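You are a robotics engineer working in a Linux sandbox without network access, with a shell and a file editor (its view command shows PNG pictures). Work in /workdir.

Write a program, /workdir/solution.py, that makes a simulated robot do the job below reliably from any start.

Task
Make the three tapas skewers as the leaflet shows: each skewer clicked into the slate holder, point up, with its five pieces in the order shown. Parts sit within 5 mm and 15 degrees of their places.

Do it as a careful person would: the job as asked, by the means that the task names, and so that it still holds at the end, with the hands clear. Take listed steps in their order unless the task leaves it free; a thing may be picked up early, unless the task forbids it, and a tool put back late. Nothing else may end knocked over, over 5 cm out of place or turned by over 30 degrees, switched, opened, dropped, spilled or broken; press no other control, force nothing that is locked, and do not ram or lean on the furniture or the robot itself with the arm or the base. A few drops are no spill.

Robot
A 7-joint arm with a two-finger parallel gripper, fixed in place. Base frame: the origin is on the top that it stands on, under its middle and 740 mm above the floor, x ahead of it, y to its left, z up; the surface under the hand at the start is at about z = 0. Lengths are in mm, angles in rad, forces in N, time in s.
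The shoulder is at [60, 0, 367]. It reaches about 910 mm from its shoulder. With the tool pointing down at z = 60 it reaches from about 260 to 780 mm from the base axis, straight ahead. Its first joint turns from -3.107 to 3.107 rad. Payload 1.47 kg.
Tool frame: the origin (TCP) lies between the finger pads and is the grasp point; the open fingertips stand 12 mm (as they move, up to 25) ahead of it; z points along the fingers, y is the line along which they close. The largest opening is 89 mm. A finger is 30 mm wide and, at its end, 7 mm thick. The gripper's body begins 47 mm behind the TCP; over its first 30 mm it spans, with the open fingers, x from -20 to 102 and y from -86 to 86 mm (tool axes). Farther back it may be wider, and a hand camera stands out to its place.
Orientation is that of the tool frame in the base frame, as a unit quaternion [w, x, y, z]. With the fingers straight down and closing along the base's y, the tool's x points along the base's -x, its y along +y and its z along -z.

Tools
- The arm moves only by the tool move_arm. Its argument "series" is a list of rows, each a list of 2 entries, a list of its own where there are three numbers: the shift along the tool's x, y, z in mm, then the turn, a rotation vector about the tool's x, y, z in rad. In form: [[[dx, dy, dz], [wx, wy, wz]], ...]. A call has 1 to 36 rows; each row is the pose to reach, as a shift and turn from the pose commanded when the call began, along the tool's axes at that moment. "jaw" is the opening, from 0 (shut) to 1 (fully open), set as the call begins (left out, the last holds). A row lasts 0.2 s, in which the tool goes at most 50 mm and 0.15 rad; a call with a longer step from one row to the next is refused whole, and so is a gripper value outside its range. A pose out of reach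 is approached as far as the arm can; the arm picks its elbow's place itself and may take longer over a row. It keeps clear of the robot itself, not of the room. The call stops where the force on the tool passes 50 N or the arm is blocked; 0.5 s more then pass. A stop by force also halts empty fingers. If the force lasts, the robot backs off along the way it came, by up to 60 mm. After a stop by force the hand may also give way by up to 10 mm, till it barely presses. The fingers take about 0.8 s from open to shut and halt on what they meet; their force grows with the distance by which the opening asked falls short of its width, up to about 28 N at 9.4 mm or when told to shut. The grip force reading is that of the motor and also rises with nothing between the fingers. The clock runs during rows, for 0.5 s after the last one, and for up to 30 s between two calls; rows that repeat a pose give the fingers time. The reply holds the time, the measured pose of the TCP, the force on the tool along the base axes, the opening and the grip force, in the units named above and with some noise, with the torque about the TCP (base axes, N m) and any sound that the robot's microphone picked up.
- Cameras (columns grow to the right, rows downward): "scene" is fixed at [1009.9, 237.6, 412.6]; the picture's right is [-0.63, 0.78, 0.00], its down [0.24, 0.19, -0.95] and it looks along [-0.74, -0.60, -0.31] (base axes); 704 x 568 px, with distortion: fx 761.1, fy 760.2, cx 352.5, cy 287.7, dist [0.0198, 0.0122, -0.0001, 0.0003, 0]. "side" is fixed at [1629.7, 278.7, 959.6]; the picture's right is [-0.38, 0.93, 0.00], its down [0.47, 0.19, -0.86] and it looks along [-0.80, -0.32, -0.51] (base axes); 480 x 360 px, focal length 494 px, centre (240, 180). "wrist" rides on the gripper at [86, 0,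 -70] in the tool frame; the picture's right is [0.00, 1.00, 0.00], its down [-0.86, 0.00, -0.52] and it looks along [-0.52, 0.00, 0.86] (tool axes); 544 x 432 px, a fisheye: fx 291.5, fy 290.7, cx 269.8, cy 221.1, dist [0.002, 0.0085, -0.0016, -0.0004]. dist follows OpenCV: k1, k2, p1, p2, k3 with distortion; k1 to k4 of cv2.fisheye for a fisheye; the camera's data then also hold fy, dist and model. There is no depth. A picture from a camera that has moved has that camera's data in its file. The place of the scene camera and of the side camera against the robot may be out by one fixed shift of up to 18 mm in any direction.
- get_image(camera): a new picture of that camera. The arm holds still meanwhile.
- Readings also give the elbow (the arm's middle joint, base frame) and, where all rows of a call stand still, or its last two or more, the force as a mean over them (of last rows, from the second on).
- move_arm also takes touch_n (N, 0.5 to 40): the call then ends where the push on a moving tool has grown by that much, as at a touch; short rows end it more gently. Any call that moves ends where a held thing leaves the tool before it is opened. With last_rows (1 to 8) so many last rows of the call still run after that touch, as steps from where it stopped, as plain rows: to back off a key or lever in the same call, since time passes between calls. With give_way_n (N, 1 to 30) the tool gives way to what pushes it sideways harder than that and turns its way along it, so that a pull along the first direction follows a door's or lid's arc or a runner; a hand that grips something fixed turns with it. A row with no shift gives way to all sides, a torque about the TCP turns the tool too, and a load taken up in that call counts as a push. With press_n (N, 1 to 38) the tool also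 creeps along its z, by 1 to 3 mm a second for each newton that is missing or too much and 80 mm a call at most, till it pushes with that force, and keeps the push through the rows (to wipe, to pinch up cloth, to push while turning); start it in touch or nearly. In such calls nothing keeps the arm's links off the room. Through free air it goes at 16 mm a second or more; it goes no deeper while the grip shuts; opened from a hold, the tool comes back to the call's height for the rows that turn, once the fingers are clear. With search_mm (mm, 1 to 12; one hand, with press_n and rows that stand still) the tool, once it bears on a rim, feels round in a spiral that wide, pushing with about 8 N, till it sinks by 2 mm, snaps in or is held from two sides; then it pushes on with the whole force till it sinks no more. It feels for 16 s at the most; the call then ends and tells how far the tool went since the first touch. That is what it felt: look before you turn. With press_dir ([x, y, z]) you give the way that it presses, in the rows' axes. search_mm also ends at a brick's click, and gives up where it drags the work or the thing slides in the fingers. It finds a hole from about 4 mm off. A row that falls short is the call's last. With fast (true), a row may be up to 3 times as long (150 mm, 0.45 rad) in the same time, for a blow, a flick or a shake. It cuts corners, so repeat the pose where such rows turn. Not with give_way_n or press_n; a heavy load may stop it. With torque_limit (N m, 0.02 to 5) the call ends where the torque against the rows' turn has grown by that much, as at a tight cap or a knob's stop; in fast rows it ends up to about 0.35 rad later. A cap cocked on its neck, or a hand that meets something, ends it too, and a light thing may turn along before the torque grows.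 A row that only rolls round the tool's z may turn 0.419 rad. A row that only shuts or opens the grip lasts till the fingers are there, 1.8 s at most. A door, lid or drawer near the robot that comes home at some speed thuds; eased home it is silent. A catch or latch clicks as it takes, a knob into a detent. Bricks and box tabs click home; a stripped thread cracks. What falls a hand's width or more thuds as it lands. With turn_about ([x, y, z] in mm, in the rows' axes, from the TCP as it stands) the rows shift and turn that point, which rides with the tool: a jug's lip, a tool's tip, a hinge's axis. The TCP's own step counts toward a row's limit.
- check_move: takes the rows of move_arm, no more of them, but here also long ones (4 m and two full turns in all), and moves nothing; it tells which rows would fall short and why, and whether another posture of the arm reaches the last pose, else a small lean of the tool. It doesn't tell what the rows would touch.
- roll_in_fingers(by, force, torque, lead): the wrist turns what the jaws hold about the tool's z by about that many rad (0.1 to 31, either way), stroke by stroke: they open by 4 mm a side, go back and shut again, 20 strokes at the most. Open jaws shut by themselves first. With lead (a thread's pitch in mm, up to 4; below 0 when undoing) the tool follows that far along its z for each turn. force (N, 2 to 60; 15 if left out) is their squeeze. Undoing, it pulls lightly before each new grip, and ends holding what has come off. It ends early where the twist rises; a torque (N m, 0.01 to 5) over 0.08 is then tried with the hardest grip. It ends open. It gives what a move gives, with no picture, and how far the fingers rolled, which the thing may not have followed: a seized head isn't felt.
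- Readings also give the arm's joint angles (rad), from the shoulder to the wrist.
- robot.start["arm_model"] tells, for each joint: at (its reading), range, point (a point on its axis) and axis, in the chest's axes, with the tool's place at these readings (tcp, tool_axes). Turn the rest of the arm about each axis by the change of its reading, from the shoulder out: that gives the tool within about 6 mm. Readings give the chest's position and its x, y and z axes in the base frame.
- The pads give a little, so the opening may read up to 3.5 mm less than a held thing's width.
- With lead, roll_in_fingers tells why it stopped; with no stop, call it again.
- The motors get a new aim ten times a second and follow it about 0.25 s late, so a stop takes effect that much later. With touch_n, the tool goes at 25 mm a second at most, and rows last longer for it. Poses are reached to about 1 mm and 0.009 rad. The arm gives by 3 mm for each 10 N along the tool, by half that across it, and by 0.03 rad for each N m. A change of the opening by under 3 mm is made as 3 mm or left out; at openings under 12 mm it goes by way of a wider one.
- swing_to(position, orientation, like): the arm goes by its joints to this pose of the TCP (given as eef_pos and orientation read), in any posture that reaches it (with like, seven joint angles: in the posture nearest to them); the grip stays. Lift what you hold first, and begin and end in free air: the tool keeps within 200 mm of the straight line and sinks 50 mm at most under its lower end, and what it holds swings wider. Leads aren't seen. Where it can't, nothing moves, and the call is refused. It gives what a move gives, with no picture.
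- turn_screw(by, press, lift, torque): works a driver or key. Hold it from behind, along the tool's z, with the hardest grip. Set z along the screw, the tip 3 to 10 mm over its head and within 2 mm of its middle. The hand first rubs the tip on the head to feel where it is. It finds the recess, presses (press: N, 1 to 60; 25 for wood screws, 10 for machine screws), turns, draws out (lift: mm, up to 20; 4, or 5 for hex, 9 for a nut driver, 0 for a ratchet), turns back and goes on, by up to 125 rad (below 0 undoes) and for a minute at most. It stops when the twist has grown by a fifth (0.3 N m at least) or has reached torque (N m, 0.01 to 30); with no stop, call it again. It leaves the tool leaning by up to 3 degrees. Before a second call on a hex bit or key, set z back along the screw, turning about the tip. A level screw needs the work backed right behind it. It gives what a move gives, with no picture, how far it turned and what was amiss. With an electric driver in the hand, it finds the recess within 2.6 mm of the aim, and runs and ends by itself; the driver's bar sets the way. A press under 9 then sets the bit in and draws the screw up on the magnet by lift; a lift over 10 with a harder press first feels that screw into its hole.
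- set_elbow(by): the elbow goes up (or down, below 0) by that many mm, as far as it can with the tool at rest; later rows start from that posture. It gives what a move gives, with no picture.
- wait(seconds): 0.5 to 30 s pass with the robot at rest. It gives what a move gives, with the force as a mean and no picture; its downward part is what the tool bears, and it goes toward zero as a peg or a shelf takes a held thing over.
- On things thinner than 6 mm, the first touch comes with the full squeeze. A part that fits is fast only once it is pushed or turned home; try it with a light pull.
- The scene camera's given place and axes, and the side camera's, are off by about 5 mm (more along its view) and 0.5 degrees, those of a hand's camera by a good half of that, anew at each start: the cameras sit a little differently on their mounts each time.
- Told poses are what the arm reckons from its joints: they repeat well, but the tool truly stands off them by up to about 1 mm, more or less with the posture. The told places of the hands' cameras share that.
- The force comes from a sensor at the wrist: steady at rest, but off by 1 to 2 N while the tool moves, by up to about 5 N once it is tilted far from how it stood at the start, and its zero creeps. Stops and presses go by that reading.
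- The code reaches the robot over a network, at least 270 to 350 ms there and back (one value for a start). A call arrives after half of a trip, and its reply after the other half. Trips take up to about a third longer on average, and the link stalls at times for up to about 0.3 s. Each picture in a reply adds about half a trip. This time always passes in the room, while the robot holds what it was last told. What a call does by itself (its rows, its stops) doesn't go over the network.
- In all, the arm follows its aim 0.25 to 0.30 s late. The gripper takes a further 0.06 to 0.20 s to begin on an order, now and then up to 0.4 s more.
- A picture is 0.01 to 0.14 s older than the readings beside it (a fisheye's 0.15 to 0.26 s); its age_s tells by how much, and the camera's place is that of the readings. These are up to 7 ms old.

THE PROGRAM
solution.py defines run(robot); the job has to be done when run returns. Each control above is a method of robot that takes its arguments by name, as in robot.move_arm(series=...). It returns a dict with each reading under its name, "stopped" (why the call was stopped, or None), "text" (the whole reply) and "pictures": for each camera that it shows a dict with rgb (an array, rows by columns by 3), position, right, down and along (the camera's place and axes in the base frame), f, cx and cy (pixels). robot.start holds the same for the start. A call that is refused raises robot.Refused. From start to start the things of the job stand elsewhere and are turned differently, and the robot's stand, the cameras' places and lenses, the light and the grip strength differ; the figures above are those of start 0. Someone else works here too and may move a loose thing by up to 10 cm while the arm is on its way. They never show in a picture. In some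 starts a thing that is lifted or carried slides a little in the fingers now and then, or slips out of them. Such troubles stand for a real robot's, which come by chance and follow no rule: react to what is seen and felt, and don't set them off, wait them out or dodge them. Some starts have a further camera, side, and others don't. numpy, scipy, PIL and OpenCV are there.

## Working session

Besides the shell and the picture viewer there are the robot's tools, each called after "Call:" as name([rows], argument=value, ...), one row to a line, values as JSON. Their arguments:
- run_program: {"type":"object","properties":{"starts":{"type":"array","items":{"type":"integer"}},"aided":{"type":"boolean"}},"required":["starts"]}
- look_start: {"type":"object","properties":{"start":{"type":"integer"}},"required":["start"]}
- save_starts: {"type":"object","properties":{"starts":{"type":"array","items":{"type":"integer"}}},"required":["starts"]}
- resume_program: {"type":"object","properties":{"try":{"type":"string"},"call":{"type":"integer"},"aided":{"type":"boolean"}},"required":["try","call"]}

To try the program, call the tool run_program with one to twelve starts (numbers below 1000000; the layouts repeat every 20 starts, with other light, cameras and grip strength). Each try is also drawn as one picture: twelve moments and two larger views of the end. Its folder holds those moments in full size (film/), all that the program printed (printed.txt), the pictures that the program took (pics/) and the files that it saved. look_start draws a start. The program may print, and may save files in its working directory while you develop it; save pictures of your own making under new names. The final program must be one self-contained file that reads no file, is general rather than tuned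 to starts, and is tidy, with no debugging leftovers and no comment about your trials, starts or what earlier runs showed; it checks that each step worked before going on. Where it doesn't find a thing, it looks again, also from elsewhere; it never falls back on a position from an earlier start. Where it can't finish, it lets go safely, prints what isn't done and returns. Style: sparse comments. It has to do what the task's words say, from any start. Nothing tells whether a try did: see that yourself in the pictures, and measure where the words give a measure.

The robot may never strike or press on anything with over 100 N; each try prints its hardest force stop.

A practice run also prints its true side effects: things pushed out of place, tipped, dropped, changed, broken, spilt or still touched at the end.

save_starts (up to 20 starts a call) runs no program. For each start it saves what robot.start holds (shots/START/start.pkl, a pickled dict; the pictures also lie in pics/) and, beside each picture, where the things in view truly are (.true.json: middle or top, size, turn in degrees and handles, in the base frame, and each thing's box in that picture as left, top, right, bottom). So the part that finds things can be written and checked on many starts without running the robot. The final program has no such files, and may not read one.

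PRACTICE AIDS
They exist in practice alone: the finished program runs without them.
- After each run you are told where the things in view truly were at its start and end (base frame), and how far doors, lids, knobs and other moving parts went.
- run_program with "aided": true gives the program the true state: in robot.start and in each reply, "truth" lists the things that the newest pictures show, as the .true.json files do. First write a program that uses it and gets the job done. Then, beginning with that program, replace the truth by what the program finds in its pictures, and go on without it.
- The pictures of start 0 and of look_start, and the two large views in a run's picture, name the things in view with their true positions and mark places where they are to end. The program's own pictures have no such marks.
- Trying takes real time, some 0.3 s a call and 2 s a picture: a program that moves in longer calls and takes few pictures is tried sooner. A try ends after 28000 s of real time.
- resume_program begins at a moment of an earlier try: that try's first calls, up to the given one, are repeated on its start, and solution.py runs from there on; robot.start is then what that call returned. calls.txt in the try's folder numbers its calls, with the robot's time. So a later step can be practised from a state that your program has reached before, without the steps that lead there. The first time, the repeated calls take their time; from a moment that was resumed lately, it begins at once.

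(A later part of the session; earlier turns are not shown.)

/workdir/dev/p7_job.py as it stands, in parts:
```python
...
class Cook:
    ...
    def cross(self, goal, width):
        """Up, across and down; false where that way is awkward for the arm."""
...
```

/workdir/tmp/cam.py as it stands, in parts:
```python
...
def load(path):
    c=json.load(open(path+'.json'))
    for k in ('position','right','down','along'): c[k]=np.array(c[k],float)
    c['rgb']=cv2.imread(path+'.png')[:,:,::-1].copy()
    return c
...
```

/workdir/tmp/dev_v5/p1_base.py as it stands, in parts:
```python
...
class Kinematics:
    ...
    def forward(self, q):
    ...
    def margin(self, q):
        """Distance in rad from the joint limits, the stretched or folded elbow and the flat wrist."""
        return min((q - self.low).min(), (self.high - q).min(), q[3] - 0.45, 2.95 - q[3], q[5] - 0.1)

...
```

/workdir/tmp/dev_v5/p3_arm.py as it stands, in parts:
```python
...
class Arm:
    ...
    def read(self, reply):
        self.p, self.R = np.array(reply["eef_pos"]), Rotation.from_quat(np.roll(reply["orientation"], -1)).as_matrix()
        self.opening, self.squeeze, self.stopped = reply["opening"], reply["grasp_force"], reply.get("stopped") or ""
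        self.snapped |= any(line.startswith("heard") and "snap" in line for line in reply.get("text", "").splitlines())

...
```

```bash
cd /workdir && grep -l "leant" runs/0[23]*/log.txt; cat > tmp/post.py <<'E'
import re,sys,glob,pickle,numpy as np,runpy
g={}; exec(open('dev/p1_base.py').read(),g); K=g['Kinematics'](pickle.load(open('shots/11/start.pkl','rb')))
def swivel(q):
    p,R,pts,ax=K.forward(q); s,e,w=pts[1],pts[3],pts[5]
    a=g['unit'](w-s); up=g['unit'](g['UP']-a*a[2]); side=np.cross(up,a)
    return np.degrees(np.arctan2((e-s)@side,(e-s)@up))
if __name__=='__main__':
  for run in sys.argv[1:]:
    Q=[(int(m[1]),np.array(m[3].split(),float),eval(m[2])) for m in re.finditer(r'^(\d+) \w+ \d+ .*? p (\[.*?\]) .* q \[(.*?)\]',open(run+'/log.txt').read(),re.M)]
    S=np.array([swivel(q) for n,q,p in Q]); low=np.array([p[2]<160 for n,q,p in Q]); q3=np.array([q[2] for n,q,p in Q]); q1=np.array([q[0] for n,q,p in Q])
    print(run[5:],'swivel',S[low].min().round(),S[low].max().round(),'flipped frac',(np.abs(q3[low])>1.57).mean().round(2),'q1',q1[low].min(),q1[low].max(),'min margin',round(min(K.margin(q) for (n,q,p),l in zip(Q,low) if l),2))
E
python tmp/post.py runs/029_* runs/033_* runs/034_*; grep -E "^[0-9]+ (move|swing)|^## (look|hover)" runs/034_start28/log.txt | sed -E "s/\['mean force[^']*'\]//; s/ F \[[^]]*\]//; s/ o [0-9.]+ [0-9.]+//; s/ t [0-9.]+//; s/\{.*\}//" | awk '$3>14 || /^##/' | sed -n 8,50p | cut -c1-110
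```

```text
runs/021_start8/log.txt
runs/027_start9/log.txt
runs/034_start28/log.txt
029_start31 swivel -48.0 9.0 flipped frac 0.25 q1 -2.1 2.0 min margin -0.05
029_start33 swivel -56.0 22.0 flipped frac 0.43 q1 -2.5 2.1 min margin -0.5
029_start34 swivel -50.0 64.0 flipped frac 0.39 q1 -2.9 2.1 min margin -0.05
029_start35 swivel -46.0 59.0 flipped frac 0.12 q1 -3.0 2.1 min margin 0.05
029_start36 swivel -36.0 7.0 flipped frac 0.0 q1 -2.4 -1.0 min margin -0.05
029_start37 swivel -48.0 59.0 flipped frac 0.12 q1 -3.0 2.1 min margin -0.05
033_start20 swivel -50.0 65.0 flipped frac 0.39 q1 -2.9 2.1 min margin -0.05
033_start27 swivel -52.0 45.0 flipped frac 0.46 q1 -3.0 2.1 min margin -0.05
033_start30 swivel -45.0 8.0 flipped frac 0.28 q1 -2.1 1.6 min margin -0.05
033_start38 swivel -69.0 56.0 flipped frac 0.36 q1 -2.9 2.1 min margin -0.6
033_start39 swivel -49.0 35.0 flipped frac 0.43 q1 -1.9 2.1 min margin -0.05
033_start56 swivel -35.0 5.0 flipped frac 0.0 q1 -2.4 -1.0 min margin -0.05
034_start21 swivel -50.0 58.0 flipped frac 0.34 q1 -2.9 2.1 min margin -0.05
034_start22 swivel -55.0 6.0 flipped frac 0.5 q1 -1.9 2.1 min margin -0.3
034_start28 swivel -50.0 66.0 flipped frac 0.34 q1 -3.0 2.1 min margin -0.05
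034_start32 swivel -50.0 33.0 flipped frac 0.44 q1 -1.9 2.1 min margin -0.05
034_start57 swivel -48.0 59.0 flipped frac 0.13 q1 -3.0 2.1 min margin -0.05
034_start76 swivel -35.0 -0.0 flipped frac 0.0 q1 -2.5 -1.1 min margin 0.05
65 move_ 15  p [626.1, -389.4, 119.3] q [-1.   1.1  0.4  1.   0.4  1.1 -1.9]  
73 move_ 21  p [205.3, -284.4, 145.4] q [-1.6  0.3  0.3  2.2  0.1  1.2 -2.9]  
76 move_ 20  p [198.2, -286.1, 102.1] q [-1.6  0.5  0.3  2.2  0.1  1.1 -2.9] stopped in row 19: the force on t
## look gherkin
86 move_ 18  p [5.0, -315.5, 79.9] q [-2.   0.4 -0.   2.4  0.7  0.9 -2.8]  
## hover gherkin 0
94 move_ 19  p [346.1, -285.7, 229.1] q [-1.4  0.4  0.4  1.9  0.2  1.4 -2.6]  
97 move_ 29  p [345.3, -284.5, 87.0] q [-1.3  0.7  0.4  2.   0.1  1.1 -2.6]  
## look chorizo
101 move_ 15  p [71.5, -247.8, 80.5] q [-1.9  0.3  0.1  2.6  0.6  0.8 -2.9]  
## look chorizo
## hover chorizo 1
119 move_ 17  p [276.3, -286.6, 229.1] q [-1.5  0.3  0.4  2.1  0.2  1.4 -2.7]  
122 move_ 29  p [275.0, -284.5, 86.9] q [-1.4  0.6  0.3  2.1  0.1  1.1 -2.7]  
## look chorizo
## look chorizo
136 move_ 18  p [71.5, -244.0, 80.5] q [-1.9  0.2 -0.1  2.8  1.2  0.7 -2.9]  
## hover chorizo 2
145 move_ 22  p [205.9, -284.5, 229.5] q [-2.1  0.2  0.8  2.2  0.1  1.4 -2.8]  
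148 move_ 29  p [204.4, -284.9, 87.9] q [-1.9  0.6  0.7  2.2 -0.2  1.1 -2.7]  
## look onion
152 move_ 15  p [539.7, -176.3, 79.7] q [-1.2  1.   0.7  1.7 -0.1  1.  -2.1]  
## hover onion 0
163 move_ 26  p [346.1, -286.0, 104.2] q [-1.6  0.7  0.7  2.  -0.1  1.1 -2.4]  
## look cheese
## hover cheese 1
178 move_ 27  p [274.1, -285.0, 99.2] q [ 1.2 -0.8 -2.2  2.1 -0.3  1.1 -2.4]  
## look onion
## hover onion 2
190 move_ 15  p [205.3, -286.4, 229.7] q [ 0.7 -0.4 -1.9  2.2 -0.1  1.4 -2.6]  
193 move_ 27  p [203.8, -284.2, 98.7] q [ 1.  -0.7 -2.2  2.2 -0.4  1.2 -2.5]  
## look tomato
## hover tomato 0
205 move_ 16  p [345.9, -284.1, 231.0] q [ 1.2 -0.7 -2.   1.9 -0.1  1.4 -2.3]  
208 move_ 22  p [345.2, -285.1, 123.8] q [ 1.3 -0.8 -2.2  2.  -0.3  1.2 -2.3]  
## look green olive
## hover green olive 1
223 move_ 24  p [274.2, -284.8, 115.2] q [ 1.1 -0.8 -2.2  2.1 -0.3  1.2 -2.4]  
## look gherkin
227 move_ 36  p [252.1, -400.2, 323.3] q [-2.4 -0.8  1.4  2.3  0.2  0.9  1.3]  
## look gherkin
250 move_ 36  p [253.1, -408.7, 235.3] q [-2.6 -1.1  1.6  2.2  0.6  1.   1.3]  
## hover gherkin 2
```

```bash
cd /workdir && ls && wc -l dev/p*.py && cat build.sh && cat dev/p1_base.py
```

```text
build.sh
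dev
pics
runs
shots
solution.py
start0
tmp
  270 dev/p1_base.py
  102 dev/p2_holder.py
  154 dev/p3_arm.py
  175 dev/p4_pieces.py
  251 dev/p5_world.py
  112 dev/p6_plan.py
  372 dev/p7_job.py
 1436 total
#!/bin/bash
# build.sh dev|final [extra]
cd /workdir
if [ "$1" = final ]; then cat dev/p[0-9]_*.py | grep -v '#D$' > solution.py
else cat dev/p[0-9]_*.py $2 dev/dbg.py > solution.py; fi
python -m pyflakes solution.py 2>/dev/null; python -c "import ast;ast.parse(open('solution.py').read())"; wc -l solution.py
"""Three tapas skewers: click the skewers into the slate holder, then thread them layer by layer.

The hand leans, camera on top, so that the camera looks down the bore of the held piece
and the skewer passes between the hand's body and the camera.
"""
import itertools
from collections import namedtuple
from functools import cached_property

import cv2
import numpy as np
from scipy.optimize import least_squares
from scipy.spatial.distance import cdist
from scipy.spatial.transform import Rotation

RECIPES = {
    "red": ["gherkin", "onion", "tomato", "black olive", "green olive"],
    "yellow": ["chorizo", "cheese", "green olive", "cheese", "tomato"],
    "white": ["chorizo", "onion", "gherkin", "green olive", "black olive"],
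}
ORDERS = list(RECIPES.values())

# end, bore: radii of the flat end and of the hole; bite: how far the jaws close under the width;
# mouth: least edge strength of the hole on a standing piece; colours: see View.tint.
Shape = namedtuple("Shape", "radius height end bore bite mouth colours")
SHAPES = {
    "green olive": Shape(11.0, 26.0, 5.5, 3.8, 3.6, 0.38, [(-0.11, -0.66, -0.52)]),
    "black olive": Shape(10.0, 22.0, 5.0, 3.8, 3.4, 0.26, [(-0.09, 0.22, -1.7), (-0.1, 0.25, -1.1)]),
    "onion": Shape(11.8, 20.0, 6.3, 3.8, 3.5, 0.3, [(-0.01, 0.03, 0.05)]),
    "tomato": Shape(13.1, 24.0, 5.5, 4.0, 4.8, 0.42, [(1.2, -0.72, -0.65)]),
    "chorizo": Shape(15.0, 12.0, 14.8, 3.4, 2.3, 0.3, [(0.72, -0.45, -0.75)]),
    "gherkin": Shape(12.0, 16.0, 11.8, 3.4, 3.6, 0.36, [(-0.04, -0.41, -0.1), (-0.4, -0.3, -1.2)]),
    "cheese": Shape(10.0, 16.0, 9.9, 2.8, 2.2, 0.42, [(0.06, -0.25, 0.05)]),
    "skewer": Shape(6.0, 40.0, 5.9, 1.6, 12.0, 0.0, [(0.27, -0.45, -0.3)]),
}
FOODS, BALLS = [kind for kind in SHAPES if kind != "skewer"], ["onion", "tomato"]
TRAY_BLUE = 0.44
HOLDER_SIZE = np.array([220.0, 90.0, 32.0])
HOLE_PITCH, DOT_OFFSET, DOT_RADIUS = 70.0, 30.0, 6.0
HANDLE_LENGTH, SHAFT_LENGTH, SEAT_DEPTH = 40.0, 122.0, 18.0
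TRAY_FLOOR, TRAY_RIM, SOCKET_TOP = 4.0, 10.0, 18.0

ACROSS, UP = np.eye(3)[1:]
FULL_OPENING, FINGERTIP, LEAN = 89.0, 25.0, 38.0
CRUISE, OVERHEAD = 205.0, 330.0


class Trouble(Exception):
    pass


def unit(v):
    return v / np.linalg.norm(v, axis=-1, keepdims=True)


def turn(vector):
    return Rotation.from_rotvec(vector).as_matrix()


def angle_between(a, b):
    return Rotation.from_matrix(a.T @ b).magnitude()


def heading(degrees):
    angle = np.radians(degrees)
    return np.stack([np.cos(angle), np.sin(angle), 0 * angle], axis=-1)


def bearing(v):
    return np.degrees(np.arctan2(v[1], v[0]))


def wrap(degrees, period=360.0):
    return (degrees + period / 2) % period - period / 2


def yawed(degrees):
    return turn(np.multiply.outer(np.radians(degrees), UP))


def apart(a, b):
    return np.linalg.norm((a - b)[..., :2], axis=-1)


def attitude(azimuth, lean):
    """Tool axes with the camera toward the azimuth and the body leaning away from it."""
    h, s, c = heading(azimuth), np.sin(np.radians(lean)), np.cos(np.radians(lean))
    x, z = c * h + s * UP, s * h - c * UP
    return np.column_stack([x, np.cross(z, x), z])


def swivel_of(R, facing):
    """The tool's azimuth against the way the arm faces, counted so that the wrist does not pass its stop."""
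    return wrap(bearing(np.cross(UP, R[:, 1])) - facing - 40) + 40


def lattice(low, high, step):
    ticks = [np.linspace(a, b, int(np.ceil((b - a) / step)) + 1) for a, b in zip(low, high)]
    return np.stack(np.meshgrid(*ticks), axis=-1).reshape(-1, len(ticks))


def climb(score, start, spread, count=60, rounds=6):
    """Cross-entropy search for the parameters with the highest score."""
    random = np.random.default_rng(0)
    best, spread = np.array(start, float), np.array(spread, float)
    for _ in range(rounds):
        tries = best + spread * random.standard_normal((count, len(best)))
        tries[0] = best
        values = score(tries)
        best = tries[values.argmax()]
        elite = tries[np.argsort(-values)[:max(count // 8, 5)]]
        spread = 0.25 * spread + 0.6 * np.sqrt(((elite - best) ** 2).mean(axis=0))
    return best, values.max()


def hand_boxes(opening):
    """Corners (low, high) of the hand's parts in the tool frame, for y >= 0; fingers first."""
    w, tip = opening / 2, FINGERTIP - 13 * (opening / FULL_OPENING) ** 3
    return np.array([
        [(-15, w, tip - 42), (15, w + 7, tip)],
        [(-12, w, tip - 60), (12, w + 13, tip - 14)],
        [(-15, w, -50), (15, w + 30, tip - 42)],
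        [(-15, w, -90), (15, 53 + 0.74 * w, -32)],
        [(-24, 0, -90), (28, 52, -47)],
        [(-38, 0, -160), (38, 52, -85)],
        [(-56, 0, -140), (-24, 20, -83)],
        [(-50, 0, -330), (50, 50, -160)],
        [(38, 0, -140), (90, 10, -108)],
        [(74, 0, -108), (113, 16, -66)],
    ], float)


class View:
    """One picture of the hand's fisheye, with the error of its mount taken out."""

    def __init__(self, picture, p, R, opening, mount, white=None):
        self.rgb = picture["rgb"].astype(np.float32)
        self.focal = np.array([picture["f"], picture["fy"]])
        self.centre = np.array([picture["cx"], picture["cy"]])
        self.dist = picture["dist"]
        self.told = (np.array(picture["position"]),
                     np.column_stack([picture["right"], picture["down"], picture["along"]]))
        self.p, self.R, self.opening, self.white = p, R, opening, white
        self.remount(mount)

    def remount(self, mount):
        position, axes = self.told
        self.eye = position + axes @ mount[3:]
        self.axes = axes @ turn(mount[:3])

    def stretch(self, angle):
        a2, k = angle * angle, self.dist
        return 1 + a2 * (k[0] + a2 * (k[1] + a2 * (k[2] + a2 * k[3])))

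    def project(self, points):
        q = (points - self.eye) @ self.axes
        r = np.hypot(q[..., 0], q[..., 1]) + 1e-9
        angle = np.minimum(np.arctan2(r, q[..., 2]), 1.6)
        return q[..., :2] * (angle * self.stretch(angle) / r)[..., None] * self.focal + self.centre

    def on_level(self, point, z):
        """Where the line of sight through the point meets the level z."""
        return self.eye + (point - self.eye) * (z - self.eye[2]) / (point[2] - self.eye[2])

    @cached_property
    def tint(self):
        """Red against green, blue against yellow and brightness: logarithms, nought for the table."""
        r, g, b = cv2.split(np.log(cv2.GaussianBlur(self.rgb, (0, 0), 0.7) / self.white + 0.04))
        return np.dstack([r - g, b - (r + g) / 2, (r + g) / 2]).astype(np.float32)

    @cached_property
    def wood(self):
        return self.tint[..., 0] - self.tint[..., 1]

    @cached_property
    def slopes(self):
        weighted = np.dstack([self.tint[..., :2], np.exp(self.tint[..., 2] / 2) * 1.6])
        return [cv2.Sobel(weighted, -1, *order, scale=1 / 8) for order in ((1, 0), (0, 1))]

    @cached_property
    def free(self):
        """1 where the picture shows the room, 0 on the hand and outside the image circle."""
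        mask = np.zeros(self.rgb.shape[:2], np.float32)
        cv2.circle(mask, self.centre.astype(int), int(1.08 * self.focal[0]), 1, -1)
        for side, (low, high) in itertools.product((1, -1), hand_boxes(self.opening)[:5]):
            self.cover(mask, self.p + (lattice(low, high, 20) * [1, side, 1]) @ self.R.T)
        return mask

    def cover(self, mask, points):
        cv2.fillConvexPoly(mask, cv2.convexHull(self.project(points).round().astype(np.int32)), 0)

    def at(self, image, points):
        return sample(image, self.project(points))


def sample(image, pixels):
    grid = pixels.reshape(len(pixels) if pixels.ndim > 1 else 1, -1, 2).astype(np.float32)
    values = cv2.remap(image, grid[..., 0], grid[..., 1], cv2.INTER_LINEAR)
    return values.reshape(pixels.shape[:-1] + image.shape[2:])


def level_grid(centre, reach, step):
    """Points of a level square round the centre; rows run along y, columns along x."""
    t = np.arange(-reach, reach + step / 2, step)
    x, y = np.meshgrid(t, t)
    return centre + np.dstack([x, y, np.zeros_like(x)])


def ring_mean(image, inner, outer):
    n = int(outer + 1)
    r = np.hypot(*np.mgrid[-n:n + 1, -n:n + 1])
    kernel = np.clip(outer + 0.5 - r, 0, 1) * np.clip(r - inner + 0.5, 0, 1)
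    return cv2.filter2D(image, -1, kernel / kernel.sum())


def peaks(score, least, spacing):
    top = cv2.dilate(score, np.ones((2 * spacing + 1,) * 2, np.uint8))
    found = np.argwhere((score >= top) & (score > least))
    return [tuple(i) for i in found[np.argsort(-score[tuple(found.T)])]]


def unlike(tints, colour):
    """Distance from a colour in units of its usual scatter."""
    noise = 0.04 + 0.03 * colour[2] ** 2
    spread = np.float32([noise + 0.14 * abs(colour[0]), noise + 0.02 + 0.18 * abs(colour[1]), 0.35])
    return np.linalg.norm((tints - np.float32(colour)) / spread, axis=-1)


def resembles(tint, kind):
    return min(unlike(tint, colour) for colour in SHAPES[kind].colours) < 5


class Kinematics:
    def __init__(self, start):
        model, chest = start["arm_model"], np.array(start["chest position"])
        self.at = np.array(model["at"])
        self.low, self.high = np.array(model["range"]).T
        self.points = np.array(model["point"]) + chest
        self.axes = unit(np.array(model["axis"]))
        self.tcp = np.array(model["tcp"]) + chest
        self.tool = Rotation.from_matrix(np.array(model["tool_axes"]).T).as_matrix()
        self.foot = self.points[0] * [1, 1, 0]

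    def forward(self, q):
        R, t, points, axes = np.eye(3), np.zeros(3), [], []
        for point, axis, step in zip(self.points, self.axes, turn(self.axes * (q - self.at)[:, None])):
            points.append(R @ point + t)
            axes.append(R @ axis)
            t = t + R @ (point - step @ point)
            R = R @ step
        return R @ self.tcp + t, R @ self.tool, np.array(points), np.array(axes)

    def margin(self, q):
        """Distance in rad from the joint limits, the stretched or folded elbow and the flat wrist."""
        return min((q - self.low).min(), (self.high - q).min(), q[3] - 0.45, 2.95 - q[3], q[5] - 0.1)

    def posture(self, p, R):
        """An elbow-up posture for the pose, swivelled off the joint limits, and its margin."""
        facing = bearing(p - 200 * R[:, 2] - self.foot)
        roll = np.clip(-np.radians(swivel_of(R, facing)), -2.7, 2.7)
        q = np.array([np.radians(facing), 0.3, 0.0, 2.0, 0.0, 1.0, roll])
        for i in range(30):
            at, tool, points, axes = self.forward(q)
            error = np.append((p - at) / 300, Rotation.from_matrix(R @ tool.T).as_rotvec())
            J = np.vstack([np.cross(axes, at - points).T / 300, axes.T])
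            inverse = J.T @ np.linalg.inv(J @ J.T + 1e-3 * np.eye(6))
            relief = (np.maximum(self.low + 0.4 - q, 0) - np.maximum(q - self.high + 0.4, 0)) * (i < 22)
            step = inverse @ error + 2 * (relief - inverse @ J @ relief)
            q = q + step * min(1.0, 0.4 / (np.abs(step).max() + 1e-9))
        return q, self.margin(q) if np.linalg.norm(error) < 3e-3 else -1.0
```

```bash
cd /workdir && cat dev/p3_arm.py
```

```text
class Pose:
    """The hand by its pinch point (level with the pads' lowest corner), azimuth and lean."""

    def __init__(self, point, azimuth, lean=LEAN):
        self.point, self.azimuth, self.lean = np.array(point, float), azimuth, lean
        self.R = attitude(azimuth, lean)
        x = -13 * np.clip(lean / LEAN, -1, 1)
        self.p = self.point - self.R @ [x, 0, FINGERTIP] + UP * (15 - abs(x)) * abs(self.R[2, 0])

    def at(self, z):
        return Pose([*self.point[:2], z], self.azimuth, self.lean)

    def shifted(self, by):
        return Pose(self.point + by, self.azimuth, self.lean)

    def holding(self, spot, point):
        """Shifted so that a spot of the tool lies at the point."""
        return self.shifted(point - self.p - self.R @ spot)

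    def toward(self, goal, step):
        by, azimuth, lean = goal.point - self.point, goal.azimuth - self.azimuth, goal.lean - self.lean
        n = int(np.ceil(max(np.linalg.norm(by) / step, np.hypot(azimuth, lean) / 7.0, 1e-6)))
        return [Pose(self.point + by * t, self.azimuth + azimuth * t, self.lean + lean * t)
                for t in np.arange(1, n + 1) / n]


def clearance(poses, opening, cloud):
    """Least gap between the hand and the obstacles; at the fingers a gap counts threefold."""
    boxes = hand_boxes(opening)
    middle, half, weight = boxes.mean(axis=1), np.diff(boxes, axis=1)[:, 0] / 2, np.ones(len(boxes))
    weight[:2] = 3
    least = 50.0
    cloud = cloud[apart(cloud[:, :3], poses[0].p) < 380 + apart(poses[0].p, poses[-1].p)]
    for pose in poses:
        local = (cloud[:, :3] - pose.p) @ pose.R
        local[:, 1] = np.abs(local[:, 1])
        near = (local[:, 1] < 125) & (np.abs(local[:, 0] - 28) < 125) & (local[:, 2] < 55)
        gaps = np.linalg.norm(np.maximum(np.abs(local[near, None] - middle) - half, 0), axis=2) - cloud[near, 3:]
        lowest = pose.p[2] + middle @ pose.R[2] - half @ np.abs(pose.R[2])
        least = min(least, (gaps * weight).min(initial=least), lowest[2:].min() - TRAY_FLOOR)
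        if least <= 0:
            break
    return least


def between(start, end):
    """Frames from one frame to another, in steps that a row can take."""
    shift, twist = end[0] - start[0], Rotation.from_matrix(start[1].T @ end[1]).as_rotvec()
    n = int(max(np.linalg.norm(shift) / 45, np.linalg.norm(twist) / 0.14)) + 1
    return [(start[0] + shift * t, start[1] @ turn(twist * t)) for t in np.arange(1, n + 1) / n]


class Arm:
    def __init__(self, robot):
        self.robot, self.model, self.pose = robot, Kinematics(robot.start), None
        self.mount, self.white, self.snapped = np.zeros(6), None, False
        self.read(robot.start)
        self.aim = self.p, self.R

    def read(self, reply):
        self.p, self.R = np.array(reply["eef_pos"]), Rotation.from_quat(np.roll(reply["orientation"], -1)).as_matrix()
        self.opening, self.squeeze, self.stopped = reply["opening"], reply["grasp_force"], reply.get("stopped") or ""
        self.snapped |= any(line.startswith("heard") and "snap" in line for line in reply.get("text", "").splitlines())

    def rows(self, frames):
        p, R = self.aim
        return [[(R.T @ (to - p)).tolist(), Rotation.from_matrix(R.T @ axes).as_rotvec().tolist()]
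                for to, axes in frames]

    def follow(self, frames, width=None, **options):
        """Runs the frames; the aim is mostly kept by dead reckoning, which is steadier than the readings."""
        if width is not None:
            options["jaw"] = float(np.clip(width / FULL_OPENING, 0, 1))
        frames = [frame for start, end in zip([self.aim] + frames, frames) for frame in between(start, end)]
        for i in range(0, len(frames), 36):
            part = frames[i:i + 36]
            self.read(self.robot.move_arm(series=self.rows(part), **options))
            p, R = part[-1]
            off = max(np.linalg.norm(self.p - p), 130 * angle_between(self.R, R))
            if self.stopped or off > 4:
                self.aim = self.p, self.R
                return False
            gain = 0.2 if off < 1.2 else 0.6
            self.aim = p + gain * (self.p - p), R @ turn(gain * Rotation.from_matrix(R.T @ self.R).as_rotvec())
        return True

    def go(self, *goals, step=40.0, **options):
        poses = [self.pose]
        for goal in goals:
            poses += poses[-1].toward(goal, step)
        arrived = self.follow([(pose.p, pose.R) for pose in poses[1:] + poses[-1:]], **options)
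        near = min(poses, key=lambda pose: np.linalg.norm(pose.p - self.p) + 200 * angle_between(pose.R, self.R))
        self.pose = poses[-1] if arrived else near.shifted(self.p - near.p)
        return arrived

    def spot(self, point):
        """Tool coordinates of a point once the closing fingers have centred it."""
        return (point - self.p) @ self.R * [1, 0, 1]

    def where(self, spot):
        return self.p + self.R @ spot

    def bring(self, spot, target, **options):
        """Shifts a spot of the tool to the target, reckoned from where the tool reads now."""
        self.aim, self.pose = (self.p, self.aim[1]), self.pose.shifted(self.p - self.pose.p)
        return self.go(self.pose.shifted(target - self.where(spot)), **options)

    def rise(self, z):
        """Straight up from wherever the tool is, as far as it reaches; false if something stops it."""
        self.pose, (p, R) = None, self.aim
        return p[2] > z - 1 or self.follow([(p + UP * (z - p[2]), R)]) or not self.stopped

    def grip(self, width):
        self.follow([self.aim] * 2, width)

    def press(self, force, rows, **options):
        """Pushes straight down."""
        self.read(self.robot.move_arm(series=self.rows([self.aim] * rows), press_n=force,
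                                      press_dir=(-self.aim[1][2]).tolist(), **options))
        self.aim, self.pose = (self.p, self.R), self.pose.shifted(self.p - self.pose.p)

    def roomy(self, facing, swivel):
        return Pose(self.model.foot + 420 * heading(facing) + OVERHEAD * UP, facing + swivel, 10)

    def swing(self, facing, swivel):
        """Up, then by the joints to a roomy pose; where that is refused, again from a nearer one."""
        pose = self.roomy(facing, swivel)
        goal = {"position": pose.p.tolist(), "orientation": np.roll(Rotation.from_matrix(pose.R).as_quat(), 1).tolist()}
        if not self.rise(OVERHEAD + FINGERTIP):
            return False
        like = {"like": self.model.posture(pose.p, pose.R)[0].tolist()}
        for options in (like, like, {}):
            try:
                self.read(self.robot.swing_to(**goal, **options))
                break
            except self.robot.Refused:
                here = self.facing(self.p)
                other = self.roomy(here, np.clip(swivel_of(self.R, here), -100, 100))
                self.follow([(other.p, other.R)])
        arrived = not self.stopped and np.linalg.norm(self.p - pose.p) < 4 and angle_between(self.R, pose.R) < 0.05
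        self.aim, self.pose = ((pose.p, pose.R), pose) if arrived else ((self.p, self.R), None)
        return arrived

    def ease(self, *poses):
        return min(self.model.posture(pose.p, pose.R)[1] for pose in poses)

    def facing(self, point):
        return bearing(point - self.model.foot)

    def look(self):
        picture = self.robot.get_image(camera="wrist")["pictures"]["wrist"]
        return View(picture, self.p, self.R, self.opening, self.mount, self.white)
```

```bash
cd /workdir && cat dev/p6_plan.py
```

```text
LEANS = (-12, 0, 12, 25, 38, 52, 65)
# put_lean: the lean at which the thing is to be set down again.
Grasp = namedtuple("Grasp", "pose opening merit put_lean")


def room(pose, opening, cloud):
    """Clearance on the way straight down to the pose."""
    return clearance([pose.shifted(h * UP) for h in (0, 10, 22, 36, 55, 80, 105, 135, 165, 200)], opening, cloud)


class Planner:
    def __init__(self, arm, world):
        self.arm, self.world = arm, world

    def pose(self, point, azimuth, lean=LEAN):
        """The azimuth is counted so that the wrist need not pass its stop."""
        middle = self.arm.facing(point) + 40
        return Pose(point, middle + wrap(azimuth - middle), lean)

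    def square(self, point):
        return self.pose(point, self.world.holder.yaw + 90)

    def best(self, grasps, cloud):
        """The grasp with the roomiest way down that the arm can do with ease, or None."""
        arm, roomy, best, eases = self.arm, [], None, {}
        for (pose, width, merit, put_lean), slack in itertools.product(grasps, (16, 8)):
            gap = room(pose, width + slack, cloud)
            if gap > 4 and (gap := min(gap, clearance([pose], width, cloud))) > 4:
                merit -= 0.02 * abs(pose.azimuth - self.square(pose.point).azimuth) + 0.3 * (16 - slack)
                merit -= 3 * (pose.azimuth < arm.facing(pose.point))
                roomy.append(Grasp(pose, width + slack, merit + min(gap, 14), put_lean))
        for grasp in sorted(roomy, key=lambda grasp: -grasp.merit):
            if best and grasp.merit < best.merit:
                break
            key = round(grasp.pose.azimuth), grasp.pose.lean
            if key not in eases:
                eases[key] = arm.ease(grasp.pose, grasp.pose.at(CRUISE))
            merit = grasp.merit - 30 * max(0.35 - eases[key], 0)
            if eases[key] > 0.03 and (not best or merit > best.merit):
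                best = grasp._replace(merit=merit)
        return best

    def taking(self, piece, leans=(LEAN,), offsets=(0,)):
        """A grasp low down or as high as the thing may be held; a standing skewer is pinched just over its handle."""
        height, skewer = 2 * piece.extent(UP), piece.kind == "skewer"
        lifts = [2.5, height - 7 if piece.upright and not piece.rounded else height / 2 - 4]
        if skewer:
            lifts = [height + 1.5 if piece.upright else 1.5]
        step = 10 if piece.upright and piece.kind != "cheese" else 180 if skewer else 90
        azimuths = bearing(piece.frame[:, 1]) + 90 + np.arange(0, 360, step)
        grasps = []
        for azimuth, lean, lift, offset in itertools.product(azimuths, leans, lifts, offsets):
            if offset == 0 or abs(lean) < 20:
                pose = self.pose(piece.foot + lift * UP + offset * heading(azimuth), azimuth, lean)
                cost = 0.5 * (lift - lifts[0]) + 0.05 * abs(lean - LEAN) + 0.3 * abs(offset)
                cost += 25 * self.world.dented(piece, azimuth)
                grasps.append(Grasp(pose, 2 * piece.extent(pose.R[:, 1]), -cost, lean))
        return self.best(grasps, self.world.obstacles(but=piece))

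    def shifting(self, piece):
        return self.taking(piece, LEANS[:-1], (0, -7, 7))

    def righting(self, piece):
        """A grasp after which a change of the lean alone stands a fallen thing up."""
        axis, skewer = piece.frame[:, 2], piece.kind == "skewer"
        if skewer:
            spot, turns, leans, allowed = [-5, 0, 29], [0], [LEANS[-1] - np.degrees(np.arccos(axis[2]))], 1
        else:
            spot, turns, leans, allowed = [-8, 0, 21.5], [0, 180], LEANS, 15 if piece.rounded else 30
        grasps = []
        for by, lean in itertools.product(turns, leans):
            pose = self.pose(piece.centre, bearing(axis) + by, lean).holding(spot, piece.centre)
            x, _, z = axis @ pose.R
            ideal = LEANS[3] + wrap(np.degrees(np.arctan2(x, -z)) - LEANS[3], 180)
            put_lean = np.clip(ideal, LEANS[0], LEANS[-1])
            if abs(ideal - put_lean) < allowed:
                grasps.append(Grasp(pose, 2 * piece.shape.radius, -0.3 * abs(ideal - put_lean), put_lean))
        return self.best(grasps, self.world.obstacles(but=piece))

    def viewing(self, piece, offset):
        """A pose for a close look, with the hand set off by so much ahead and to the left."""
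        poses = [(self.pose(piece.foot + yawed(azimuth) @ [*offset, height], azimuth), height)
                 for azimuth in self.arm.facing(piece.foot) + np.arange(0, 181, 30) for height in (50, 120, CRUISE)]
        return self.best([Grasp(pose, FULL_OPENING - 16, -height / 20, LEAN) for pose, height in poses],
                         self.world.obstacles())

    def putting(self, held, lean):
        """A pose that sets the held thing down in the open, by choice on a tray, and the thing as it will rest."""
        world, cloud = self.world, self.world.obstacles()
        spots = world.holder.top + lattice((-400, -130, 0), (400, 140, 0), 25) @ yawed(world.holder.yaw).T
        spots[:, 2] = [world.surface(spot) for spot in spots]
        gaps = np.array([(apart(cloud[:, :3], spot) - cloud[:, 3]).min() for spot in spots])
        reaches, bare = apart(spots, self.arm.model.foot), spots[:, 2] == world.table
        costs = np.abs(reaches - 450) + 100 * bare - 4 * np.minimum(gaps, 55)
        for spot in [spots[i] for i in np.argsort(costs) if gaps[i] > 25][:60]:
            grasps = []
            for azimuth in range(0, 360, 20):
                pose = self.pose(spot, azimuth, lean)
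                pose = pose.shifted(spot - held.moved(pose.p, pose.R).foot)
                balls = held.moved(pose.p, pose.R).balls()
                if (cdist(balls[:, :3], cloud[:, :3]) - balls[:, 3:] - cloud[:, 3]).min() > 6:
                    grasps.append(Grasp(pose, 2 * held.extent(ACROSS), 0.0, lean))
            while (way := self.best(grasps, cloud)) and way.merit > 3:
                thing = held.moved(way.pose.p, way.pose.R)
                if abs(thing.frame[2, 2]) > 0.8:
                    thing = Piece(held.kind, spot + UP * held.shape.height / 2, yawed(way.pose.azimuth))
                if self.taking(thing) if thing.upright else self.righting(thing):
                    return way.pose, thing
                grasps = [grasp for grasp in grasps if grasp.pose is not way.pose]
        raise Trouble(f"there is no free spot to set the {held.kind} down")
```

```bash
cd /workdir && cat dev/p7_job.py | head -420
```

```text
# x, y and z against the holder's top, swivel and lean.
OUTLOOKS = [(0, -40, 260, 0, 5), (-240, -30, 250, -50, 20), (-130, -20, 230, -40, 38), (0, 0, 185, 0, 38),
            (60, 20, 200, -80, 20), (280, 0, 190, -70, 15), (200, -40, 200, -30, 38)]
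TAPS = np.vstack([np.zeros((2, 3))] + [1.2 * k * heading(np.arange(0, 360, 60 / k)) for k in (1, 2)])


class Cook:
    def __init__(self, robot):
        self.arm, self.world = Arm(robot), World()
        self.planner, self.mishaps = Planner(self.arm, self.world), (Trouble, robot.Refused)
        # The held thing is a Piece in the tool's frame.
        self.held, self.put_lean, self.surveys = None, LEAN, 0

    # Moving

    def must(self, arrived):
        if not arrived:
            raise Trouble(self.arm.stopped.split(";")[0] or "a pose is out of reach")

    def cross(self, goal, width):
        """Up, across and down; false where that way is awkward for the arm."""
        arm, cloud = self.arm, self.world.obstacles()
        for z in np.arange(CRUISE + 60 * bool(self.held and self.held.kind == "skewer"), OVERHEAD, 30.0):
            up, over = arm.pose.at(max(z, arm.pose.point[2])), goal.at(max(z, goal.point[2]))
            across = [up] + up.toward(over, 20)
            if clearance(across, max(arm.opening, width or 0), cloud) > 10 and arm.ease(*across[::4]) > 0.02:
                if width is not None and arm.pose.point[2] < CRUISE - 15:
                    self.must(arm.go(up))
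                arrived = arm.go(up, over, goal, width=width)
                self.must(not arm.stopped)
                return arrived
        return False

    def travel(self, goal, width=None):
        arm = self.arm
        if not (arm.pose and self.cross(goal, width)):
            note("swinging")  #D
            facing = arm.facing(goal.point)
            self.must(arm.swing(facing, np.clip(goal.azimuth - facing, -120, 120)))
            self.must(self.cross(goal, width))

    def descend(self, pose):
        self.must(self.arm.go(pose.shifted(30 * UP)))
        self.arm.go(pose, step=5, touch_n=3)
        self.must(np.linalg.norm(self.arm.p - pose.p) < 2.5)

    # Looking

    def outlook(self, holder, x, y, z, swivel, lean):
        pose = self.planner.pose(holder.place(x, y, z), holder.yaw + 90 + swivel, lean)
        self.must(self.arm.go(pose) or not self.arm.stopped)
        return self.arm.look()

    def find_holder(self):
        """Looks round till the dots show, and then makes sure of them from above."""
        arm = self.arm
        for facing in arm.facing(arm.p) + np.array([0, -40, 40, -80, 80, -120, 120]):
            tag("search", facing)  #D
            if abs(facing) < 135 and arm.swing(facing, 120) and (holder := spot_holder(arm.look())):
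                if holder := spot_holder(self.outlook(holder, *OUTLOOKS[0])):
                    return holder
        if not self.world.holder:
            raise Trouble("the holder is not found")
        self.must(arm.swing(arm.facing(self.world.holder.top), 120))
        return self.world.holder

    def survey(self):
        """Looks the whole place over, from other places each time."""
        arm, holder, views = self.arm, self.world.holder, []
        self.must(arm.rise(OVERHEAD + FINGERTIP))
        arm.grip(FULL_OPENING)
        if not holder or self.surveys % 3 == 0:
            holder = self.find_holder()
        else:
            self.must(arm.swing(arm.facing(holder.top), 120))
        aside = 35 * np.sin(2.0 * self.surveys)
        self.surveys += 1
        for x, *rest in OUTLOOKS:
            tag("survey", (x, rest[0]))  #D
            views.append(self.outlook(holder, x + aside, *rest))
        arm.mount, holder = calibrate(views, holder)
        table = holder.top + lattice((-90, 65, -32), (90, 100, -32), 8) @ yawed(holder.yaw).T
        seen = [view.at(view.rgb, table)[view.at(view.free, table) > 0.99] for view in views]
        arm.white = np.median(np.vstack(seen), axis=0)
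        for view in views:
            view.remount(arm.mount)
            view.white = arm.white
        note("cal", arm.mount * [1e3, 1e3, 1e3, 1, 1, 1], holder.top, round(holder.yaw, 2), arm.white)  #D
        self.world.survey(views, holder)
        note("world", len(self.world.pieces), [(p.kind, p.centre.round().tolist()) for p in self.world.pieces], self.world.stacks)  #D

    def drift(self, view):
        """How far the holder shows off its known place from this posture."""
        seen = [(dot, dot_place(view, dot)) for dot in self.world.holder.dots()]
        shifts = [place - dot for dot, place in seen if place is not None]
        note("drift", np.round(shifts, 1).tolist())  #D
        if len(shifts) < 2 or np.linalg.norm(shifts, axis=1).max() > 3:
            raise Trouble("the holder is not where it was")
        return np.mean(shifts, axis=0)

    def examine(self, piece):
        """What the doubtful thing is and how it rests, from close pictures."""
        world, views = self.world, []
        for offset in ((0, 0), (-70, 95), (-125, 0), (-70, -95)):
            tag("examine", piece.kind, *piece.centre.round(1))  #D
            if way := self.planner.viewing(piece, offset):
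                self.travel(way.pose, way.opening)
                views.append(self.arm.look())
        world.forget(piece)
        views, fits = world.clear_views(views, piece.centre), []
        if views:
            tint = np.median(np.vstack([piece.tints(view) for view in views]), axis=0)
            fits = [Piece(kind, piece.centre).resting(views, world.surface(piece.centre))
                    for kind in SHAPES if kind == piece.kind or resembles(tint, kind)]
        for p in fits: note("   fit", p.kind, p.centre, p.frame[:, 2] * 100, np.round([p.merit, p.outline, p.mouth, p.off_colour], 2).tolist())  #D
        best = max((fit for fit in fits if fit.outline > 0.2), key=lambda fit: fit.merit, default=None)
        if not best or best.merit < 0.08:
            world.dismissed.append(piece.centre)
            raise Trouble(f"the {piece.kind} is not where it seemed to be")
        best.examined = True
        world.pieces.append(best)
        return best

    def in_hand(self, view):
        """The held piece as the picture shows it."""
        arm, held = self.arm, self.held
        squash = np.clip(arm.opening / 2 / held.extent(ACROSS), 0.8, 1)
        known, axes = held.moved(arm.p, arm.R), yawed(arm.pose.azimuth)
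        frame = arm.R * [1, squash, 1] @ held.frame

        def place(tries):
            return known.centre + tries * [1, 1, 0] @ axes.T, np.repeat(frame[None], len(tries), axis=0)

        piece = known.fitted([view], place, [2.5, 0.5, 0.0], 100, 6)
        note("in hand", (piece.centre - known.centre) @ axes, np.round([piece.merit, piece.outline, piece.mouth, piece.off_colour], 2).tolist())  #D
        return piece

    # Holding

    def holds(self):
        """Whether the fingers still feel their thing; a piece too soft to be felt is looked for."""
        arm = self.arm
        if self.held and self.held.kind == "skewer":
            self.held = self.held if arm.opening > 1.5 else None
        elif self.held and arm.squeeze < 0.6 and arm.pose:
            seen = self.in_hand(arm.look())
            self.held = self.held if seen.outline > 0.2 and seen.off_colour < 4 else None
        return bool(self.held)

    def must_hold(self):
        kind = self.held.kind
        if not self.holds():
            raise Trouble(f"the {kind} has slipped")

    def pinch(self, piece, put_lean):
        """Closes on a thing. One that only gives way is let go, to be taken across its dent."""
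        arm, world, felt = self.arm, self.world, []
        held = Piece(piece.kind, arm.spot(piece.centre), arm.R.T @ piece.frame)
        width, bite = 2 * held.extent(ACROSS), piece.shape.bite + 0.3 * world.dented(piece, arm.pose.azimuth)
        for _ in range(3):
            arm.grip(width - bite)
            felt.append(arm.squeeze)
        if piece.kind in FOODS and np.mean(felt[1:]) < 0.3 * piece.shape.bite:
            note("DENT", felt)  #D
            world.dents.append((piece.centre, arm.pose.azimuth))
            return arm.grip(width + 8)
        self.held, self.put_lean = held, put_lean
        world.forget(piece)
        self.must_hold()

    def release(self):
        self.arm.grip(2 * self.held.extent(ACROSS) + 12)
        self.held = None

    def lift(self):
        if self.arm.pose:
            self.must(self.arm.go(self.arm.pose.shifted(25 * UP), step=10))

    def set_down(self):
        """Puts the held thing on a free spot."""
        arm = self.arm
        pose, thing = self.planner.putting(self.held, self.put_lean)
        tag("aside", thing.kind, thing.centre, round(pose.azimuth), round(pose.lean))  #D
        self.lift()
        self.travel(pose.shifted(40 * UP))
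        self.must_hold()
        arm.go(pose.shifted(-4 * UP), step=2, touch_n=2)
        self.release()
        self.world.pieces.append(thing)

    # Fetching

    def rearrange(self, piece):
        """Stands a fallen thing up, or moves one that is hemmed in into the open."""
        piece, planner = self.examine(piece), self.planner
        if piece.upright and planner.taking(piece):
            return
        grasp = None if piece.upright else planner.righting(piece)
        grasp = grasp or planner.shifting(piece)
        if not grasp:
            raise Trouble(f"the {piece.kind} cannot be reached")
        tag("rearrange", piece.kind, round(grasp.pose.azimuth), round(grasp.pose.lean), round(grasp.put_lean), round(grasp.merit, 1))  #D
        self.travel(grasp.pose.shifted(45 * UP), grasp.opening)
        self.descend(grasp.pose)
        self.pinch(piece, grasp.put_lean)
        if self.held:
            self.set_down()

    def pick(self, piece, grasp):
        """Takes a standing thing, unless a close look calls for another plan."""
        arm, world = self.arm, self.world
        note("grasp", piece.centre, round(grasp.pose.azimuth), round(grasp.opening), round(grasp.pose.point[2] - piece.foot[2], 1), round(grasp.merit, 1))  #D
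        tag("look", piece.kind)  #D
        self.travel(grasp.pose.shifted(45 * UP), grasp.opening)
        view = arm.look()
        world.observe(view)
        found, seen = world.at(piece.centre), piece.standing([view], 1.5)
        note("seen", found and found.kind, seen.centre, np.round([seen.merit, seen.outline, seen.mouth, seen.off_colour], 2).tolist())  #D
        if not found:
            if world.missing(piece.kind):
                raise Trouble(f"the {piece.kind} is gone from its place")
            return
        plain = found.kind == piece.kind and seen.confirms(piece, 3.0) and seen.mouth >= piece.shape.mouth
        if not plain and not piece.examined:
            return self.rearrange(found)
        twist = wrap(bearing(seen.frame[:, 0]) - grasp.pose.azimuth, 90) * (piece.kind == "cheese")
        pose = Pose(grasp.pose.point + seen.centre - piece.centre, grasp.pose.azimuth + twist)
        if room(pose, grasp.opening, world.obstacles(but=piece)) < 1:
            return
        self.descend(pose)
        if piece.kind in FOODS:
            tag("between", piece.kind)  #D
            seen = seen.standing([arm.look()], 1.5)
            note("seen", seen.centre, np.round([seen.merit, seen.outline, seen.mouth, seen.off_colour], 2).tolist())  #D
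            if not seen.confirms(piece, 4.5):
                raise Trouble(f"the {piece.kind} is not between the fingers")
        self.pinch(Piece(piece.kind, seen.centre, yawed(pose.azimuth)), LEAN)

    def fetch(self, kind, place):
        """Ends with such a thing upright in the leaning hand: one that is at the place already, or the handiest."""
        world = self.world
        for _ in range(8):
            pieces = [piece for piece in world.of_kind(kind) if apart(piece.centre, place) < 6] or world.of_kind(kind)
            if not pieces:
                raise Trouble(f"no {kind} is found")
            plans = [(piece, grasp) for piece in pieces if piece.upright and (grasp := self.planner.taking(piece))]
            if plans:
                self.pick(*max(plans, key=lambda plan: plan[1].merit - 20 * world.doubts(plan[0])))
            else:
                self.rearrange(min(pieces, key=world.doubts))
            if self.held:
                return
        raise Trouble(f"no {kind} could be taken")

    # The job

    def enter(self, mouth):
        """Feels on the rim how far the skewer has slid, then taps round the mouth till it sinks in."""
        arm = self.arm
        end, rim = self.held.centre - arm.R[2] * HANDLE_LENGTH / 2, mouth + 7 * heading(arm.pose.azimuth + 90)
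        self.must(arm.bring(end, rim + 40 * UP))
        arm.bring(end, rim - 5 * UP, step=2.5, touch_n=3)
        note("rim", arm.where(end) - rim)  #D
        slid = arm.R[2] * max(arm.where(end)[2] - rim[2], 0)
        end, self.held.centre = end - slid, self.held.centre - slid
        self.must(arm.bring(end, rim + 4 * UP))
        for tap in TAPS:
            self.must_hold()
            self.must(arm.bring(end, mouth + tap + 3 * UP))
            arm.bring(end, mouth + tap - (SEAT_DEPTH + 3) * UP, step=2.5, touch_n=5)
            note("tap", arm.where(end) - mouth)  #D
            if arm.where(end)[2] < mouth[2] - 7:
                return self.must_hold()
        raise Trouble("the skewer does not enter the hole")

    def set_skewer(self, index):
        arm, world = self.arm, self.world
        tag("skewer", index)  #D
        hole = world.holder.hole(index)
        above = self.planner.square(hole + UP * (HANDLE_LENGTH + 45))
        self.fetch("skewer", hole)
        if apart(arm.where(self.held.centre), hole) > 6:
            self.lift()
            self.travel(above)
            self.must_hold()
            arm.snapped = False
            self.enter(hole + self.drift(arm.look()))
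        for force in (14, 24, 32, 38, 38):
            if not arm.snapped:
                arm.press(force, 5)
                note("pressed", arm.pose.point - hole)  #D
        arm.press(2, 4)
        self.release()
        self.must(arm.go(arm.pose.at(above.point[2])))
        if not arm.snapped:
            raise Trouble("the skewer does not click in")
        tag("seated", index)  #D
        seated = Piece("skewer", hole + UP * (HANDLE_LENGTH / 2 - SEAT_DEPTH))
        seen = seated.standing([arm.look()], 1.0)
        note("seen", seen.centre - seated.centre, np.round([seen.merit, seen.outline, seen.mouth, seen.off_colour], 2).tolist())  #D
        if not seen.confirms(seated, 3.0):
            raise Trouble("the skewer is not seen in its hole")
        world.stacks[index] = []

    def thread(self, index, layer):
        arm, world, kind = self.arm, self.world, ORDERS[index][layer]
        if len(world.stacks[index]) > layer:
            return
        point, half = world.point_of(index), UP * SHAPES[kind].height / 2
        self.fetch(kind, point)
        tag("hover", kind, index)  #D
        self.travel(self.planner.square(point + 25 * UP))
        self.must_hold()
        view = arm.look()
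        drift, self.held.centre = self.drift(view), (self.in_hand(view).centre - arm.p) @ arm.R
        spot = self.held.centre
        self.must(arm.bring(spot, point + drift + half + 18 * UP))
        arm.bring(spot, world.stack_top(index) + drift + half + 2 * UP, step=5, touch_n=2.5)
        note("down", arm.where(spot) - half - world.stack_top(index))  #D
        if arm.where(spot)[2] > point[2] - half[2]:
            raise Trouble(f"the {kind} does not pass the point")
        self.release()
        self.must(arm.go(arm.pose.at(CRUISE - 15)))
        tag("check", kind, index)  #D
        if not world.bears([arm.look()], index, kind):
            raise Trouble(f"the {kind} is not seen on the skewer")
        world.stacks[index].append(kind)

    def insist(self, step, *arguments):
        """Tries a step till it works; after a mishap it empties the hand and looks round anew."""
        for attempt in range(8):
            try:
                if self.holds():
                    self.set_down()
                if attempt or not self.world.holder:
                    self.survey()
                return step(*arguments)
            except self.mishaps as mishap:
                print("Mishap:", mishap)
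                note("MISHAP", mishap)  #D
                reason = mishap
        raise Trouble(reason)

    def work(self):
        for index in range(len(ORDERS)):
            self.insist(self.set_skewer, index)
        for layer, index in itertools.product(range(len(ORDERS[0])), range(len(ORDERS))):
            self.insist(self.thread, index, layer)

    def finish(self):
        """Empties the hand, takes it clear and tells what isn't done."""
        try:
            if self.holds():
                self.set_down()
            self.arm.rise(OVERHEAD)
        except self.mishaps as mishap:
            print("The hand is not clear:", mishap)
        for index, (colour, order) in enumerate(RECIPES.items()):
            lacking = order[len(self.world.stacks[index]):] if index in self.world.stacks else ["skewer"] + order
            if lacking:
                print(f"Not done at the {colour} dot:", ", ".join(lacking))


def run(robot):
    cook = Cook(robot)
    try:
        cook.work()
    except Trouble as trouble:
        print("Given up:", trouble)
    cook.finish()
```

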